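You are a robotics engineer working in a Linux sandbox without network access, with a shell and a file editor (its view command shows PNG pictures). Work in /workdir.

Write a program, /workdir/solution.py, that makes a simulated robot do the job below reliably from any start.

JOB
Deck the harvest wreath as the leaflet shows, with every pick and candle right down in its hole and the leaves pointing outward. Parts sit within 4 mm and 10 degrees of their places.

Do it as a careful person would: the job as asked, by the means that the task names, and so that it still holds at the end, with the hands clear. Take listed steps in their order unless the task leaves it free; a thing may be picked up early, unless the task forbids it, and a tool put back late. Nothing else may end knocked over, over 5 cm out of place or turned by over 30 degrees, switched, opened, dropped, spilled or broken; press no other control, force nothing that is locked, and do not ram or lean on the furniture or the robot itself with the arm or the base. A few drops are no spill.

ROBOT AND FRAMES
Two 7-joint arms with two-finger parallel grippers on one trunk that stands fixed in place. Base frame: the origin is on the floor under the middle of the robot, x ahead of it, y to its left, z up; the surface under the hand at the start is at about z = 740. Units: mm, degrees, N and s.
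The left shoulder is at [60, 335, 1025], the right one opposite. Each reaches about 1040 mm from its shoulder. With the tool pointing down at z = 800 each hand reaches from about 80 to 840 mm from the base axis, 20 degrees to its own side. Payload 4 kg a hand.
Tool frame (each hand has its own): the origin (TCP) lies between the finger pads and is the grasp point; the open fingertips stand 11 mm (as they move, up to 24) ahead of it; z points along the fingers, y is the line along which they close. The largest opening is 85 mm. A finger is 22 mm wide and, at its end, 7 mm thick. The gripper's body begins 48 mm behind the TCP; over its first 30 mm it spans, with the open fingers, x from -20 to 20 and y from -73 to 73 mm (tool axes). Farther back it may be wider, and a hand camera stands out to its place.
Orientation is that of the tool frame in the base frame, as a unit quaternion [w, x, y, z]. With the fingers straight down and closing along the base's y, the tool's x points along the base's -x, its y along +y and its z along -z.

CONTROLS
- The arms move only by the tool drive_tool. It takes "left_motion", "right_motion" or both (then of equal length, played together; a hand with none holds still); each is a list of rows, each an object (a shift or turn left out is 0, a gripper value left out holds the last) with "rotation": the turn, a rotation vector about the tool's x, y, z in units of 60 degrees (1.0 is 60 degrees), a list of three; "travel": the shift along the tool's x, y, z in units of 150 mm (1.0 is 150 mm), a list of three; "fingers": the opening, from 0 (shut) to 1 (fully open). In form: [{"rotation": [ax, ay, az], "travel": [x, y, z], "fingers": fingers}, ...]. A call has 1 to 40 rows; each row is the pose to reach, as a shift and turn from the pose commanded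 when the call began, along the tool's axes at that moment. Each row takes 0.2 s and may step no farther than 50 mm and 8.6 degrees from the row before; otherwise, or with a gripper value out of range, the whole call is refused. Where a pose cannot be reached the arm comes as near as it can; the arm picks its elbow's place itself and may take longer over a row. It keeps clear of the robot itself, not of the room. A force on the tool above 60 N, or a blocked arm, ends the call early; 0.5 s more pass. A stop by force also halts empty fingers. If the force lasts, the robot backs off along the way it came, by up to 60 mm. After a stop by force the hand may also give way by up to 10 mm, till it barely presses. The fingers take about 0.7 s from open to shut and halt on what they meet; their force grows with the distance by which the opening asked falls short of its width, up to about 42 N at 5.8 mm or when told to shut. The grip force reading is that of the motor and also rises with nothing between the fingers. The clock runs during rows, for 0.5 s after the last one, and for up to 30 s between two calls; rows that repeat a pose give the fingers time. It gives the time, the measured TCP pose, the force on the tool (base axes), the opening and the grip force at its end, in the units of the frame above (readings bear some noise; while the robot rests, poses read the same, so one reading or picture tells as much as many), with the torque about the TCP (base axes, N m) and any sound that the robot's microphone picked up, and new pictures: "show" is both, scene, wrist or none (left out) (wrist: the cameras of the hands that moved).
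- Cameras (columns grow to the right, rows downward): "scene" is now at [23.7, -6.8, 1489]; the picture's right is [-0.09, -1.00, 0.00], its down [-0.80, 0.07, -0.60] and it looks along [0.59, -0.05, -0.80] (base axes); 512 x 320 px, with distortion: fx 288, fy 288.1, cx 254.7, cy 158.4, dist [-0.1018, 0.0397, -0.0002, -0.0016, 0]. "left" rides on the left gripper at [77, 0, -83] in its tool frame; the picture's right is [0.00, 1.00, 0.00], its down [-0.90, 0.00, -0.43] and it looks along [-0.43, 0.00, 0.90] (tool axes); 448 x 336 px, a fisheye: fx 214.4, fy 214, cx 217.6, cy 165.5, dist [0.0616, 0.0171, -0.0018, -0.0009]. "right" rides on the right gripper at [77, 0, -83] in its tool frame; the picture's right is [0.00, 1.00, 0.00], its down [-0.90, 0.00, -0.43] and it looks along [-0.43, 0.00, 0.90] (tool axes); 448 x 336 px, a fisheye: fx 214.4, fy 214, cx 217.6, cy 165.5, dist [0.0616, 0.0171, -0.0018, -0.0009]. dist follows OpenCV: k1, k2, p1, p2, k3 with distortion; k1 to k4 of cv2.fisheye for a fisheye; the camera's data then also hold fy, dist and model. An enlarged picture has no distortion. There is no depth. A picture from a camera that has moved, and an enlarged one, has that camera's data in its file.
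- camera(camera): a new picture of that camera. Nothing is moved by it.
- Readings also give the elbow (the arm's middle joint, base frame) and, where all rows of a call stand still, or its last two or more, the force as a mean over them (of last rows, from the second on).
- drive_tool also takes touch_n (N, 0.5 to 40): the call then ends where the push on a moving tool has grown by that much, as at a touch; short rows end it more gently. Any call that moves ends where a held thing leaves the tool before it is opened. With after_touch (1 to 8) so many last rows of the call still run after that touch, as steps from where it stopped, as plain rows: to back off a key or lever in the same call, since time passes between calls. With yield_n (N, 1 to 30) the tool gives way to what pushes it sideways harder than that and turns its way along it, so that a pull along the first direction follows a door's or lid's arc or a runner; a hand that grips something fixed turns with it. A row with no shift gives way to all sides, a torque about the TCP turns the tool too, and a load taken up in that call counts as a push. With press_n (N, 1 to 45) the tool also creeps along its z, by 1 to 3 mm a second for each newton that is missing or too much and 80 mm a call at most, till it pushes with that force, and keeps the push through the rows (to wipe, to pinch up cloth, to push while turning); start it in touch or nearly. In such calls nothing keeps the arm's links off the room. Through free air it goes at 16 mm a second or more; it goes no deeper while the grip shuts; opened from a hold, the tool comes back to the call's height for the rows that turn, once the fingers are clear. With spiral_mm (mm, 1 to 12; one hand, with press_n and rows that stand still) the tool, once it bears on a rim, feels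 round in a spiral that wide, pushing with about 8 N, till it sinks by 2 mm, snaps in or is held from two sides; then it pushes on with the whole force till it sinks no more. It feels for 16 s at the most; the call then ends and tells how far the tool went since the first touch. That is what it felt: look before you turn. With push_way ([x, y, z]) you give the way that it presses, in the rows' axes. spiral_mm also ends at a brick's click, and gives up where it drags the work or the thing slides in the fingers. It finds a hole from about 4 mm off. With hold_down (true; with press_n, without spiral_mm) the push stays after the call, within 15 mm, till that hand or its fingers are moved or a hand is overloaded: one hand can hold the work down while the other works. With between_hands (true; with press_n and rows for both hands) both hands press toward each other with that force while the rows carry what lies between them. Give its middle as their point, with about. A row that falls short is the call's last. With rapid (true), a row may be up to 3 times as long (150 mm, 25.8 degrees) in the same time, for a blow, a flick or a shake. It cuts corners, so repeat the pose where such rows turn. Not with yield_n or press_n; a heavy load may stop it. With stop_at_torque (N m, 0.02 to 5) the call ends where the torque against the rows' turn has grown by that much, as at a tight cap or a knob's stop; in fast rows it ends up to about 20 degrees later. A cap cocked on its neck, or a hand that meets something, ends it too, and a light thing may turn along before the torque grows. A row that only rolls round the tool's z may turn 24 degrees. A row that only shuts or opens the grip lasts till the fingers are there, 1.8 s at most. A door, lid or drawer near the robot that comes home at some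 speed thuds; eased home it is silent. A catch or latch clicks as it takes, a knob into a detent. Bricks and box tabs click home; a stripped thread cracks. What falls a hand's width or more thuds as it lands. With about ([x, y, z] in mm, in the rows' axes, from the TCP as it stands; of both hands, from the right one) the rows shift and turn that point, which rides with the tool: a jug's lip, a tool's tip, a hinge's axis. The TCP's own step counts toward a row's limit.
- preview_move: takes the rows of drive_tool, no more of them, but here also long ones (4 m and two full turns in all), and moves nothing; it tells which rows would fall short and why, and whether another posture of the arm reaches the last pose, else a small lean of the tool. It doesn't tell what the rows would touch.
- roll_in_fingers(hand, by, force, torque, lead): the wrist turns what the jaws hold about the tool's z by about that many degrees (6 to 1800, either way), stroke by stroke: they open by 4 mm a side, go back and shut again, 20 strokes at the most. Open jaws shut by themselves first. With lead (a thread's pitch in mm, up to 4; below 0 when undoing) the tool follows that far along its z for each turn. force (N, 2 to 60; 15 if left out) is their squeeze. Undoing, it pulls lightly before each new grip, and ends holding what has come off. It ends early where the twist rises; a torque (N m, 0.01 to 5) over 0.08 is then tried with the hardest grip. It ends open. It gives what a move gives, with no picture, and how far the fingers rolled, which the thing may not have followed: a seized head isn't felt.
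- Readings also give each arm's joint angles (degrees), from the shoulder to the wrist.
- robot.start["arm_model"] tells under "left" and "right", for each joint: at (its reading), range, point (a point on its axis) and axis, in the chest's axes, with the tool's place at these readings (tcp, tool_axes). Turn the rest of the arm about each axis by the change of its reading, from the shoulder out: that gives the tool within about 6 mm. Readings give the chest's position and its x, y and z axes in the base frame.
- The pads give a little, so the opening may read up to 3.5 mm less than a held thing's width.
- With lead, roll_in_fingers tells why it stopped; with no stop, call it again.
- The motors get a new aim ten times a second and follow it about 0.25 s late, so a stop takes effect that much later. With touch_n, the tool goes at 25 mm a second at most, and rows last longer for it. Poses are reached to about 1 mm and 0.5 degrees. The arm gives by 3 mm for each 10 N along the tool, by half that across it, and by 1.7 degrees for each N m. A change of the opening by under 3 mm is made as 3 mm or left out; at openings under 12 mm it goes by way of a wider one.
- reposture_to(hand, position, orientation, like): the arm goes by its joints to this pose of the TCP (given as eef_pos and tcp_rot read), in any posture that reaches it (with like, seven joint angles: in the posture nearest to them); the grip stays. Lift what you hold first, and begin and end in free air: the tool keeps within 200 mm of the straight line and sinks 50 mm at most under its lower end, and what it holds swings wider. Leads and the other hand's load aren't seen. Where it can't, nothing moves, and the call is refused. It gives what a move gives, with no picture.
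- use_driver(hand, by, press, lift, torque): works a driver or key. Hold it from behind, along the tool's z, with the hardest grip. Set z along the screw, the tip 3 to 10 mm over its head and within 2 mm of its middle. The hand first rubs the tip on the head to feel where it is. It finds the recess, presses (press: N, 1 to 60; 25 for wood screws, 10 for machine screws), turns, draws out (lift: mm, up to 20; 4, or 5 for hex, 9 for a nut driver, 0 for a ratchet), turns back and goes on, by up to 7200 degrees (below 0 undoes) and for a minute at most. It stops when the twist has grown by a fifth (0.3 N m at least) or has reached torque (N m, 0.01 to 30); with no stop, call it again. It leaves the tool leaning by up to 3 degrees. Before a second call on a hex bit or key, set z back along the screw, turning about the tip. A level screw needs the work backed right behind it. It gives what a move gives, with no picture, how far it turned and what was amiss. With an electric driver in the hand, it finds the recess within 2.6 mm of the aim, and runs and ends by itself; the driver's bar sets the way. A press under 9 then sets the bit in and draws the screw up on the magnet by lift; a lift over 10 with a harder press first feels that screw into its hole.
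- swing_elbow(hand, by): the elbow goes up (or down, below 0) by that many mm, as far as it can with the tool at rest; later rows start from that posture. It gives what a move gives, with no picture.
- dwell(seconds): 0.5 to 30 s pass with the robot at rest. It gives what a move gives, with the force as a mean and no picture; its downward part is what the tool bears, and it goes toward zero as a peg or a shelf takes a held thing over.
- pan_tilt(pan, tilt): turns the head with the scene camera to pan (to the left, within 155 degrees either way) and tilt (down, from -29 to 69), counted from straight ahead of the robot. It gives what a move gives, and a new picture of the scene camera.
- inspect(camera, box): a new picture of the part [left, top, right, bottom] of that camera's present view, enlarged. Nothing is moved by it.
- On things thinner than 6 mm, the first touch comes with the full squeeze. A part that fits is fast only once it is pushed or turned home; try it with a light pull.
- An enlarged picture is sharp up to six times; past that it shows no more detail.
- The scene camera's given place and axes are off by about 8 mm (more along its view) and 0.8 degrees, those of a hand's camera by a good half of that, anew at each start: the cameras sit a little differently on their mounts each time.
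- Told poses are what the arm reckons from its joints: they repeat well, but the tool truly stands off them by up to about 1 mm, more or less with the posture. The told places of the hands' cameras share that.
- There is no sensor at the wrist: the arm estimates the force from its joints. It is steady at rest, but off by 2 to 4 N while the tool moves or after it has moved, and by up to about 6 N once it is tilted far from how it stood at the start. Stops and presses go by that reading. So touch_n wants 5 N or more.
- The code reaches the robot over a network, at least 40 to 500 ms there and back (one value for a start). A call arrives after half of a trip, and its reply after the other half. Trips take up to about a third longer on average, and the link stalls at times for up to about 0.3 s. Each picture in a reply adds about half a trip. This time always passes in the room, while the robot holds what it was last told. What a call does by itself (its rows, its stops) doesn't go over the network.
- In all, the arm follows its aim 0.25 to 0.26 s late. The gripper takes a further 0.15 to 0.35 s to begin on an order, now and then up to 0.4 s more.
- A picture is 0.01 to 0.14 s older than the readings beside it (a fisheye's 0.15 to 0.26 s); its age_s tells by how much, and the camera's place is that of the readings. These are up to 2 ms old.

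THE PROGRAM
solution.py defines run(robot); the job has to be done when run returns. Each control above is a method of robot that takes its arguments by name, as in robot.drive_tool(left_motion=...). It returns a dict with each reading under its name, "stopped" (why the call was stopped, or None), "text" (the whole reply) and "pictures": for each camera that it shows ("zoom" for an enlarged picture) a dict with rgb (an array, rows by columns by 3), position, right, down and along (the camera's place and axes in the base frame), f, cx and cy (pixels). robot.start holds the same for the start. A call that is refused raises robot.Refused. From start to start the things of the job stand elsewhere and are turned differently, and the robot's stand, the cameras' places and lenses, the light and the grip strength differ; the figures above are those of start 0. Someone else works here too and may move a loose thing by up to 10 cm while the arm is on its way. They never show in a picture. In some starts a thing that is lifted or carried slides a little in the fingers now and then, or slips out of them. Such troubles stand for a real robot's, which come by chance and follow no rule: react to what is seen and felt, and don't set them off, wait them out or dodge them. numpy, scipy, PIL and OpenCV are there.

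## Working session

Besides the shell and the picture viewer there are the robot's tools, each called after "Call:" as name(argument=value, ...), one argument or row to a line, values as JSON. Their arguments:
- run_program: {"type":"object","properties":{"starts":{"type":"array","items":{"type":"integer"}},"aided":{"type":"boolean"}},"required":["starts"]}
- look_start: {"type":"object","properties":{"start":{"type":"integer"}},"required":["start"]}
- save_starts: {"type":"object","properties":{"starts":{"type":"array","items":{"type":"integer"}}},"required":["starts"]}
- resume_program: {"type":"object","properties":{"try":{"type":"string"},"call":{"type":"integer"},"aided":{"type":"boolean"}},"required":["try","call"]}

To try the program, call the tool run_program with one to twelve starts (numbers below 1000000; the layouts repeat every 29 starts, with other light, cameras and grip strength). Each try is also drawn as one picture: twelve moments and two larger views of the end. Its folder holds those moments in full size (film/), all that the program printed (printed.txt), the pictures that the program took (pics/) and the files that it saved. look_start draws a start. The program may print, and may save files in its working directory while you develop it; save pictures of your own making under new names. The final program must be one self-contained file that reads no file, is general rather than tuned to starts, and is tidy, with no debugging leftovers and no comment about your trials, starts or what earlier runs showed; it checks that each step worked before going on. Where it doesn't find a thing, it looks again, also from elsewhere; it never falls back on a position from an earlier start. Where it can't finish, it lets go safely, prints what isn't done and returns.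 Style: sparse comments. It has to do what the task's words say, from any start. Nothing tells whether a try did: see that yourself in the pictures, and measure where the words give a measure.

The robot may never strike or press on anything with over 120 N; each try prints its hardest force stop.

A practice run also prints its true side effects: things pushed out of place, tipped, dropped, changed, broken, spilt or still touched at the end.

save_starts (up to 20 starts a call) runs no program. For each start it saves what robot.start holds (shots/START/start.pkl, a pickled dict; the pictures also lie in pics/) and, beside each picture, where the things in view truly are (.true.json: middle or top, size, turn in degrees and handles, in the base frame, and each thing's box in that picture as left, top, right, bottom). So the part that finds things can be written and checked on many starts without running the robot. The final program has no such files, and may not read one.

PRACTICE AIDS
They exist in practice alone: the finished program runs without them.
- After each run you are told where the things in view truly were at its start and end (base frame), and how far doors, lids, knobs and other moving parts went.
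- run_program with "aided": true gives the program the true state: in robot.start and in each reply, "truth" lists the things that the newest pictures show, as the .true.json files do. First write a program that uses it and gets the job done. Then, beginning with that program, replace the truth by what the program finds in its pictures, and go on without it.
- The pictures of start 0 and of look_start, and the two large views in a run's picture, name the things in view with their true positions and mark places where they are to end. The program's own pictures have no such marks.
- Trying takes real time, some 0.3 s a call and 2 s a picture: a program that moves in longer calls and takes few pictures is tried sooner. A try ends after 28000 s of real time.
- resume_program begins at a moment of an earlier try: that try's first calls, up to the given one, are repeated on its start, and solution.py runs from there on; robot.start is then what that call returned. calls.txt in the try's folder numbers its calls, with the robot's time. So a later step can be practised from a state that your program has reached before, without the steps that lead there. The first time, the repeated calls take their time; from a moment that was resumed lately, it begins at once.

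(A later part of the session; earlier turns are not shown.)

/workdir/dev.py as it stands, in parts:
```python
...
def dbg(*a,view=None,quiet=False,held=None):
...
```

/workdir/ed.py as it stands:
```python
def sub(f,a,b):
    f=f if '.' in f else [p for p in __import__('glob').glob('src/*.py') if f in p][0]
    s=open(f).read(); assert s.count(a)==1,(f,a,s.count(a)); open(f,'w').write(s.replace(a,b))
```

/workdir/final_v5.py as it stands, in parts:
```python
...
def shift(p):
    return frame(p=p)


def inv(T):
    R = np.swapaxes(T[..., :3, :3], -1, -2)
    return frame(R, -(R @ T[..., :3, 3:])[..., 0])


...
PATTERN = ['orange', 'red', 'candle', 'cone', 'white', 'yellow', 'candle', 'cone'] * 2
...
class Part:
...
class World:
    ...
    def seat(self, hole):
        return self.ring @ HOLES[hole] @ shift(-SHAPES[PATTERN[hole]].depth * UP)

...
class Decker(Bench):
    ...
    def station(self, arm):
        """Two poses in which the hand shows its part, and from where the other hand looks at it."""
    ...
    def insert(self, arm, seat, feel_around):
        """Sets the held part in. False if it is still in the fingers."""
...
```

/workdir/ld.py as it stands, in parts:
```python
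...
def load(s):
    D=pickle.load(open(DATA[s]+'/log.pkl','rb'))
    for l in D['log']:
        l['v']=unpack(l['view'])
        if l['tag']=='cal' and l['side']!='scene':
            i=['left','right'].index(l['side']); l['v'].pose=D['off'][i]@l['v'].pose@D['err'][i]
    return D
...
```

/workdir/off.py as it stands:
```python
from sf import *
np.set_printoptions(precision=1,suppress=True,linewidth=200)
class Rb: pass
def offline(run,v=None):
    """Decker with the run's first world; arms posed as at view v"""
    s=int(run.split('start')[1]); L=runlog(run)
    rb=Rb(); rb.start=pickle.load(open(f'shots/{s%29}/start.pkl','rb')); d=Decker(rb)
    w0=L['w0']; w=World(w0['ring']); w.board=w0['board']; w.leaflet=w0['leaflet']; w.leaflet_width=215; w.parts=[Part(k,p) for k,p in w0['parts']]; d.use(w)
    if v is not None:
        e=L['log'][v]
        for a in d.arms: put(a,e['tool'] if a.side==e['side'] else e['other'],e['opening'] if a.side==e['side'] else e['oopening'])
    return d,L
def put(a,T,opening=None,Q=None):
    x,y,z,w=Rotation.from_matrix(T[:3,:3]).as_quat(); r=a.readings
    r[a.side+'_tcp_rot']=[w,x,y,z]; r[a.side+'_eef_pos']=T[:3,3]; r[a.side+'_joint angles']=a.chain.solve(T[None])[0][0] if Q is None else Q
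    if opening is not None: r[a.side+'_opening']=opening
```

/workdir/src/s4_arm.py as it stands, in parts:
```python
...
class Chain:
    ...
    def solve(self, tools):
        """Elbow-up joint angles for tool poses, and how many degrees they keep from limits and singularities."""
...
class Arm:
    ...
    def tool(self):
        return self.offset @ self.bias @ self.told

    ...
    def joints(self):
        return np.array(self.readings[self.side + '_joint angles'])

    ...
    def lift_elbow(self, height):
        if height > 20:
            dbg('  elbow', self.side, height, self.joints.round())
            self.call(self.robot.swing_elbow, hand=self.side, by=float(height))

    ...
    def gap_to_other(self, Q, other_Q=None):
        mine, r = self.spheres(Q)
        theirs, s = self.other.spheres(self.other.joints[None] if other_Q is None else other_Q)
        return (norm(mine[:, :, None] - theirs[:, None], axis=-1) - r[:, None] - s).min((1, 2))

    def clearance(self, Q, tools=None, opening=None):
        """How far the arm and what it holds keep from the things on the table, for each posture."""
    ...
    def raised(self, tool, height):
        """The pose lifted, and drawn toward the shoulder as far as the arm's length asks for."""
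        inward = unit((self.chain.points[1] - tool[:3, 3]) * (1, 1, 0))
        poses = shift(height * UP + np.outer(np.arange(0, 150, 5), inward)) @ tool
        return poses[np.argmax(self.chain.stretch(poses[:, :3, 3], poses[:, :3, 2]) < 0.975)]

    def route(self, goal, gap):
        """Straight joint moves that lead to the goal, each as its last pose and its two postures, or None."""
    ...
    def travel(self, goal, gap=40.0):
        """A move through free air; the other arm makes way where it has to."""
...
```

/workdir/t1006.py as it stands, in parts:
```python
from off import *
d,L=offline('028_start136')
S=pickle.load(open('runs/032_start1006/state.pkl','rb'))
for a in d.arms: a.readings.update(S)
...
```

```bash
cd /workdir && cat > solution.py <<'EOF'
import pickle
def run(robot):
    s = robot.start
    print(s['text'])
    pickle.dump({k: v for k, v in s.items()}, open('state.pkl', 'wb'))
EOF
grep -h 'reposture' runs/0{17,18,19,28,29,34}_*/dbg.txt | python -c "
import sys,re,numpy as np
np.set_printoptions(linewidth=200,suppress=True)
R=[]
for l in sys.stdin:
    a=re.findall(r'\[([^\]]*)\]',l); R.append([np.array(x.split(),float) for x in a]+[np.full(7,1. if 'right' in l else -1)])
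R=np.array(R); print(len(R))
A,P=R[:,0],R[:,1]
print('actual j1',np.percentile(A[:,0],[0,5,25,50,75,95,99,100]))
print('plan j5',np.percentile(abs(P[:,4]),[0,5,25,50,75,95,99,100]))
for r in R[(A[:,0]>60)|(A[:,5]<0)][:40]: print(r[2,0],r[0],r[1])
"
```

```text
392
actual j1 [-103.    -94.45  -58.25   -7.     46.     88.     94.09   98.  ]
plan j5 [  0.     0.    20.    34.    54.    91.    99.27 112.  ]
1.0 [  90.   29.   45.  128.   80.   15. -129.] [  18.   35.  -53.  126.   94.   64. -135.]
1.0 [  63.   14.   25.  129.   81.   11. -147.] [   1.   21.  -51.  127.   90.   35. -152.]
-1.0 [  98.   39.   56.  114.   18.   21. -103.] [  27.   40.  -50.  111.   85.   71. -154.]
1.0 [  78.   62.   35.   48.   13.   82. -127.] [  55.   64.  -34.   46.   68.   99. -147.]
-1.0 [  69.   46.   39.   67.   -4.   64. -102.] [  31.   49.  -43.   65.   58.   81. -137.]
1.0 [  87.   34.   36.  109.   41.   31. -125.] [  30.   42.  -50.  107.   84.   74. -153.]
-1.0 [  82.   63.   45.   51.    4.   80. -122.] [  55.   62.  -35.   49.   68.   99. -149.]
1.0 [  90.   35.   40.  110.   39.   30. -124.] [  30.   42.  -50.  108.   83.   74. -154.]
-1.0 [  74.   60.   31.   52.   17.   79. -127.] [  51.   62.  -35.   50.   69.   97. -147.]
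1.0 [  90.   35.   38.  109.   39.   31. -124.] [  32.   42.  -50.  107.   83.   75. -154.]
-1.0 [  77.   60.   31.   50.   16.   81. -128.] [  55.   63.  -35.   49.   68.   99. -149.]
1.0 [  89.   34.   38.  110.   40.   30. -124.] [  30.   42.  -50.  108.   84.   74. -154.]
-1.0 [  62.   37.   33.   79.    4.   56. -100.] [  20.   42.  -44.   77.   57.   74. -135.]
1.0 [  79.   44.   29.   87.   32.   41. -114.] [  38.   50.  -45.   85.   83.   75. -141.]
1.0 [  75.   38.   34.  101.   37.   28. -113.] [  25.   44.  -45.   99.   86.   67. -143.]
-1.0 [ 69.  42.  10. 117. 105.  45.  22.] [ 31.  52. -46. 116. 112.  83.  36.]
-1.0 [ 87.  32.  44. 118.  -4.  -1. -49.] [  20.   38.  -51.  116.  102.   51. -136.]
1.0 [ 72. -24.  74. 102.  23.  86.  90.] [-43.   0. -13. 100.   0.  80. 119.]
1.0 [ 76.  18.  52. 137.  21.  -8. -82.] [  -8.   21.  -52.  134.  105.   32. -161.]
1.0 [  74.   46.   21.   97.   25.   72. -111.] [  36.   53.  -41.   96.   54.   98. -141.]
-1.0 [  94.   44.   49.   96.   14.   34. -102.] [  36.   47.  -47.   94.   82.   76. -147.]
1.0 [  95.   31.   53.  129.   78.   10. -127.] [  18.   35.  -53.  126.   95.   63. -135.]
-1.0 [ 72.  52.  21.  56.  19.  79. -33.] [ 49.  57. -39.  54.  63.  96. -53.]
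1.0 [  83.   25.   34.  129.   86.   21. -136.] [  18.   34.  -53.  127.   94.   64. -136.]
1.0 [  78.   48.   45.  101.   54.   30. -118.] [  24.   50.  -42.   98.   98.   83. -134.]
-1.0 [  84.   59.   -7.   91.   70.   69. -147.] [  65.   68.  -42.   90.   91.   95. -151.]
1.0 [  96.   39.   49.  108.   24.   28. -111.] [  32.   43.  -50.  106.   83.   75. -153.]
-1.0 [  90.   36.   39.  107.   36.   31. -121.] [  32.   43.  -50.  105.   83.   75. -153.]
1.0 [  78.   33.   21.  106.   52.   38. -134.] [  32.   43.  -49.  105.   83.   74. -152.]
1.0 [  72.   55.   -4.   95.   87.   72. -148.] [  52.   62.  -37.   94.  104.   96. -146.]
-1.0 [  77.   60.   33.   53.   16.   79. -127.] [  52.   62.  -35.   51.   69.   98. -149.]
1.0 [  86.   34.   33.  109.   45.   33. -130.] [  31.   42.  -50.  107.   83.   75. -154.]
1.0 [ 68.  41.  -1. 116.  70.  52.  10.] [ 37.  53. -48. 115.  85.  85.   2.]
1.0 [  85.   31.   34.  119.   68.   23. -121.] [  25.   39.  -51.  117.   91.   68. -132.]
1.0 [ 63.  31.  -6. 126.  92.  47.  32.] [ 31.  44. -53. 125.  99.  77.  34.]
-1.0 [ 62.  19.  33. 103.   6.  48. -38.] [  3.  25. -48. 101.  42.  60. -71.]
1.0 [  90.   35.   37.  109.   40.   32. -125.] [  32.   42.  -50.  107.   83.   75. -154.]
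-1.0 [70. 34.  8. 85. 44. 50. 90.] [ 39.  43. -49.  84.  77.  75.  74.]
1.0 [  88.   30.   36.  121.   66.   22. -118.] [  25.   38.  -52.  119.   91.   68. -133.]
1.0 [  93.   36.   43.  109.   34.   29. -119.] [  31.   42.  -50.  107.   83.   75. -154.]
```

Call:
resume_program(
  try="034_start1004",
  call=184,
)

```text
start 1004: the program ran to its end; ended at 366 s after 0 calls; force stops 0; side effects: none; picture: runs/035_start1004/film.png
truly, at the start (base frame, mm): vine wreath ring middle [663.0, 69.0, 762.0], turned -91.0 degrees; beeswax candle middle [708.0, 344.0, 792.0], turned -91.0 degrees; red leaf pick middle [514.0, 350.0, 749.0], turned -43.0 degrees; orange pumpkin pick middle [567.0, 303.0, 764.0], turned 6.0 degrees; pine cone pick middle [701.0, 259.0, 783.0], turned -91.0 degrees; beeswax candle middle [773.0, 343.0, 792.0], turned -91.0 degrees; yellow leaf pick middle [633.0, 363.0, 779.0], turned -1.0 degrees; white pumpkin pick middle [631.0, 260.0, 777.0], turned -91.0 degrees; pine cone pick middle [771.0, 258.0, 783.0], turned -91.0 degrees; beeswax candle middle [698.0, -206.0, 792.0], turned -91.0 degrees; red leaf pick middle [471.0, -290.0, 745.0], turned 102.0 degrees; orange pumpkin pick middle [484.0, -120.0, 766.0], turned -1.0 degrees; pine cone pick middle [695.0, -121.0, 783.0], turned -91.0 degrees; beeswax candle middle [763.0, -207.0, 792.0], turned -91.0 degrees; yellow leaf pick middle [623.0, -223.0, 779.0], turned 179.0 degrees; white pumpkin pick middle [602.0, -93.0, 775.0], turned 2.0 degrees
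truly, at the end (base frame, mm): vine wreath ring middle [663.0, 69.0, 762.0], turned -91.0 degrees; beeswax candle middle [708.0, 344.0, 792.0], turned -91.0 degrees; red leaf pick middle [514.0, 350.0, 749.0], turned -43.0 degrees; orange pumpkin pick middle [765.0, 68.0, 783.0], turned -122.0 degrees; pine cone pick middle [701.0, 259.0, 783.0], turned -91.0 degrees; beeswax candle middle [773.0, 343.0, 792.0], turned -91.0 degrees; yellow leaf pick middle [633.0, 363.0, 779.0], turned -1.0 degrees; white pumpkin pick middle [665.0, 172.0, 783.0], turned -61.0 degrees; pine cone pick middle [771.0, 258.0, 783.0], turned -91.0 degrees; beeswax candle middle [698.0, -206.0, 792.0], turned -91.0 degrees; red leaf pick middle [471.0, -290.0, 745.0], turned 102.0 degrees; orange pumpkin pick middle [449.0, 69.0, 755.0], turned -97.0 degrees; pine cone pick middle [695.0, -121.0, 783.0], turned -91.0 degrees; beeswax candle middle [763.0, -207.0, 792.0], turned -91.0 degrees; yellow leaf pick middle [623.0, -223.0, 779.0], turned 179.0 degrees; white pumpkin pick middle [661.0, -32.0, 783.0], turned -90.0 degrees
t: 365.5
left_eef_pos: [467.0, 71.4, 897.4]
left_tcp_rot: [0.026, -0.269, 0.962, 0.043]
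left_contact_force: [-0.3, 0.2, 1.8]
left_ft_torque: [0.1, -0.06, 0.19]
left_opening: 50.8
left_grasp_force: 0.1
left_joint angles: [11.2, 39.9, -41.4, 89.1, 33.3, 66.2, 87.1]
left_elbow: [323.0, 285.1, 1349.9]
right_eef_pos: [382.9, 113.5, 942.1]
right_tcp_rot: [0.156, 0.817, -0.223, 0.509]
right_contact_force: [0.8, 4.3, 0.7]
right_ft_torque: [-0.06, 0.12, -0.43]
right_opening: 50.4
right_grasp_force: 0.1
right_joint angles: [90.9, 56.2, 19.1, 71.6, 43.5, 84.1, -124.0]
right_elbow: [59.9, 20.9, 1256.9]
right hand out of reach, approached as far as the arm can: row 8 (row 8: the arm would meet the other arm; short by 15.0 mm and 0.0 degrees)
right joints allow a turn about the tool's z of: [30.0, -40.0]
chest position: [-0.0, -0.1, 1024.7]
chest axes: [[1.0, 0.0, 0.0], [0.0, 1.0, 0.0], [0.0, 0.0, 1.0]]
head pan, tilt: [1.2, 45.2]
```

```bash
cd /workdir && cp final_v5.py solution.py && cat > /tmp/e.py <<'EOF'
import sys; sys.path.insert(0,'/workdir')
from ed import sub
sub('s4',"""        poses = np.array([self.raised(T, h) if h else T for T in (self.tool, goal) for h in lifts] + [self.home])
        Q, room = self.chain.solve(poses)
        Q[0], room[0] = self.joints, 1
        if room[4] < 0:
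            return None
        ends = self.clearance(Q[[0, 4]])
        gap = min(gap, self.gap_to_other(Q[:1])[0] - 3)
""","""        poses = [self.raised(T, h) if h else T for T in (self.tool, goal) for h in lifts] + [self.home, self.tool]
        Q, room = self.chain.solve(np.array(poses))
        end, home, now = 4, 8, 9
        Q[now], room[now] = self.joints, 1
        if room[end] < 0:
            return None
        margins = np.full(len(Q), 12.0)
        margins[[0, end, now]] = np.minimum(self.clearance(Q[[0, end, now]]) - 2.5, 12)
        gap = min(gap, self.gap_to_other(Q[[now]])[0] - 3)
""")
sub('s4',"""            needed = np.minimum(12, np.minimum(ends[0] if a == 0 else 99, ends[1] if b == 4 else 99) - 2.5)
""","")
sub('s4',"""                    and self.clearance(path).min() > needed)
""","""                    and self.clearance(path).min() > min(margins[a], margins[b]))
""")
sub('s4',"""        for middle in ((), (8,)):
            for a, b in options:
                stops = list(dict.fromkeys((0, a, *middle, b, 4)))
""","""        # Where the elbow has strayed, the tool can still take the way that it would in the usual posture.
        for middle, start in itertools.product(((), (home,)), (now, 0)):
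            for a, b in options:
                stops = list(dict.fromkeys((start, a or start, *middle, b, end)))
""")
sub('s4',"""            self.other.travel(self.other.home, gap=10)
""","""            if self.other.route(self.other.home, 10) is None:
                self.travel(self.home, gap=10)
            self.other.travel(self.other.home, gap=10)
""")
sub('s4',"""        room = self.clearance(self.joints[None], tools)
        dbg('  rise', self.side, self.tool[:3, 3], self.joints.round(), room[0], room.min())
        self.lift_elbow(300)
        if room.min() > min(room[0] - 2.5, 12):
""","""        Q = self.chain.solve(tools)[0]
        rooms = np.array([self.clearance(Q, tools), self.gap_to_other(Q)])
        dbg('  rise', self.side, self.tool[:3, 3], self.joints.round(), rooms[:, 0], rooms.min(1))
        self.lift_elbow(300)
        if (rooms > np.minimum(rooms[:, :1] - 2.5, 12)).all():
""")
sub('s5',"""        extra += 0.3 * (Q[:len(tools), 6] / 120) ** 2
""","""        extra += 0.3 * (Q[:len(tools), 6] / 120) ** 2 + (np.maximum(np.abs(Q[:len(tools), 4]) - 95, 0) / 25) ** 2
""")
EOF
python /tmp/e.py && ./build.sh dev.py && sed -n '/def route/,/def shoot/p' src/s4_arm.py && cat > t1006b.py <<'EOF'
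from off import *
def show(legs):
    print(None if legs is None else [(p[:3,3].round(),q[0].round()) for p,q in legs])
d,L=offline('028_start136')
S=pickle.load(open('runs/032_start1006/state.pkl','rb'))
for a in d.arms: a.readings.update(S)
w=d.world
for p in list(w.parts):
    if p.kind in('orange','white'): w.parts.remove(p)
for h in (4,12,8):
    p=Part(PATTERN[h],w.seat(h)); p.hole=h; w.parts.append(p)
l,r=d.arms
T=r.tool
r.held=Part('orange',inv(T)@shift((722,-1,873-26)))
for goal in (r.home,d.station(r)[0][0],shift((80,-20,-55))@T): show(r.route(goal,40))
d,L=offline('034_start1004')
S=pickle.load(open('runs/035_start1004/state.pkl','rb'))
for a in d.arms: a.readings.update(S)
for a in d.arms: show(a.route(a.home,10))
put(d.arms[1],shift((0,0,-145))@d.arms[1].tool,Q=np.array([99,74,36,70,25,70,-124.]))
for a in d.arms: show(a.route(a.home,10))
EOF
OMP_NUM_THREADS=1 python t1006b.py
```

```text
    def route(self, goal, gap):
        """Straight joint moves that lead to the goal, each as its last pose and its two postures, or None."""
        lifts = (0, 45, 100, 180)
        poses = [self.raised(T, h) if h else T for T in (self.tool, goal) for h in lifts] + [self.home, self.tool]
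        Q, room = self.chain.solve(np.array(poses))
        end, home, now = 4, 8, 9
        Q[now], room[now] = self.joints, 1
        if room[end] < 0:
            return None
        margins = np.full(len(Q), 12.0)
        margins[[0, end, now]] = np.minimum(self.clearance(Q[[0, end, now]]) - 2.5, 12)
        gap = min(gap, self.gap_to_other(Q[[now]])[0] - 3)

        @lru_cache(maxsize=None)
        def free(a, b):
            path = np.linspace(Q[a], Q[b], int(np.abs((Q[b] - Q[a]) * (1, 1, 1, 1, 0.5, 0.5, 0.2)).max() / 1.5) + 3)
            X = self.chain.forward(path)[0][:, :3, 3]
            stray = norm(X[:, None] - np.linspace(X[0], X[-1], 20), axis=-1).min(1).max()
            return (stray < 260 and X[:, 2].min() > min(X[0, 2], X[-1, 2]) - 40 and self.gap_to_other(path).min() > gap
                    and self.clearance(path).min() > min(margins[a], margins[b]))

        options = sorted(itertools.product(range(4), range(4, 8)), key=lambda o: lifts[o[0]] + lifts[o[1] - 4])
        # Where the elbow has strayed, the tool can still take the way that it would in the usual posture.
        for middle, start in itertools.product(((), (home,)), (now, 0)):
            for a, b in options:
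                stops = list(dict.fromkeys((start, a or start, *middle, b, end)))
                legs = list(zip(stops, stops[1:]))
                if (room[stops] >= 0).all() and all(free(*leg) for leg in legs):
                    return [(poses[j], Q[[i, j]]) for i, j in legs]
        return None

    def travel(self, goal, gap=40.0):
        """A move through free air; the other arm makes way where it has to."""
        if norm(goal[:3, 3] - self.tool[:3, 3]) < 2 and rotation_between(goal, self.tool) < 1:
            return
        legs = self.route(goal, gap)
        if legs is None and gap > 10 and not self.other.held:
            if self.other.route(self.other.home, 10) is None:
                self.travel(self.home, gap=10)
            self.other.travel(self.other.home, gap=10)
            legs = self.route(goal, gap)
        if legs is None:
            dbg('  no route', self.side, goal[:3, 3], goal[:3, 2], self.chain.solve(goal[None]), self.clearance(self.chain.solve(goal[None])[0]))
            self.rise()
            legs = self.route(goal, gap)
        self.dead_ends.append((goal, 120))
        if legs is None:
            raise Trouble(f'the {self.side} arm has no clear way')
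        try:
            for pose, postures in legs:
                self.sweep(pose, postures)
                self.take_posture(pose, postures[1])
        except Slip:
            self.dead_ends.pop()
            raise
        self.dead_ends.pop()

    def shoot(self, target, radius):
[(array([ 330., -480., 1180.]), array([ 81.,  78.,  68.,  86.,  17.,  13., -98.])), (array([ 330., -480., 1080.]), array([-43.,   0., -13.,  82.,   0.,  98., 119.]))]
[(array([486.,   0., 880.]), array([  30.,   65.,  -34.,   84.,  117.,   80., -135.]))]
[(array([788., -17., 831.]), array([  30.,   65.,  -34.,   84.,  117.,   80., -135.]))]
[(array([467.,  71., 942.]), array([ 11.,  40., -41.,  89.,  33.,  66.,  87.])), (array([ 330.,  480., 1080.]), array([  9.,  38., -46.,  85.,  33.,  73.,  88.]))]
None
[(array([ 330.,  480., 1080.]), array([ 11.,  40., -41.,  89.,  33.,  66.,  87.]))]
None
```

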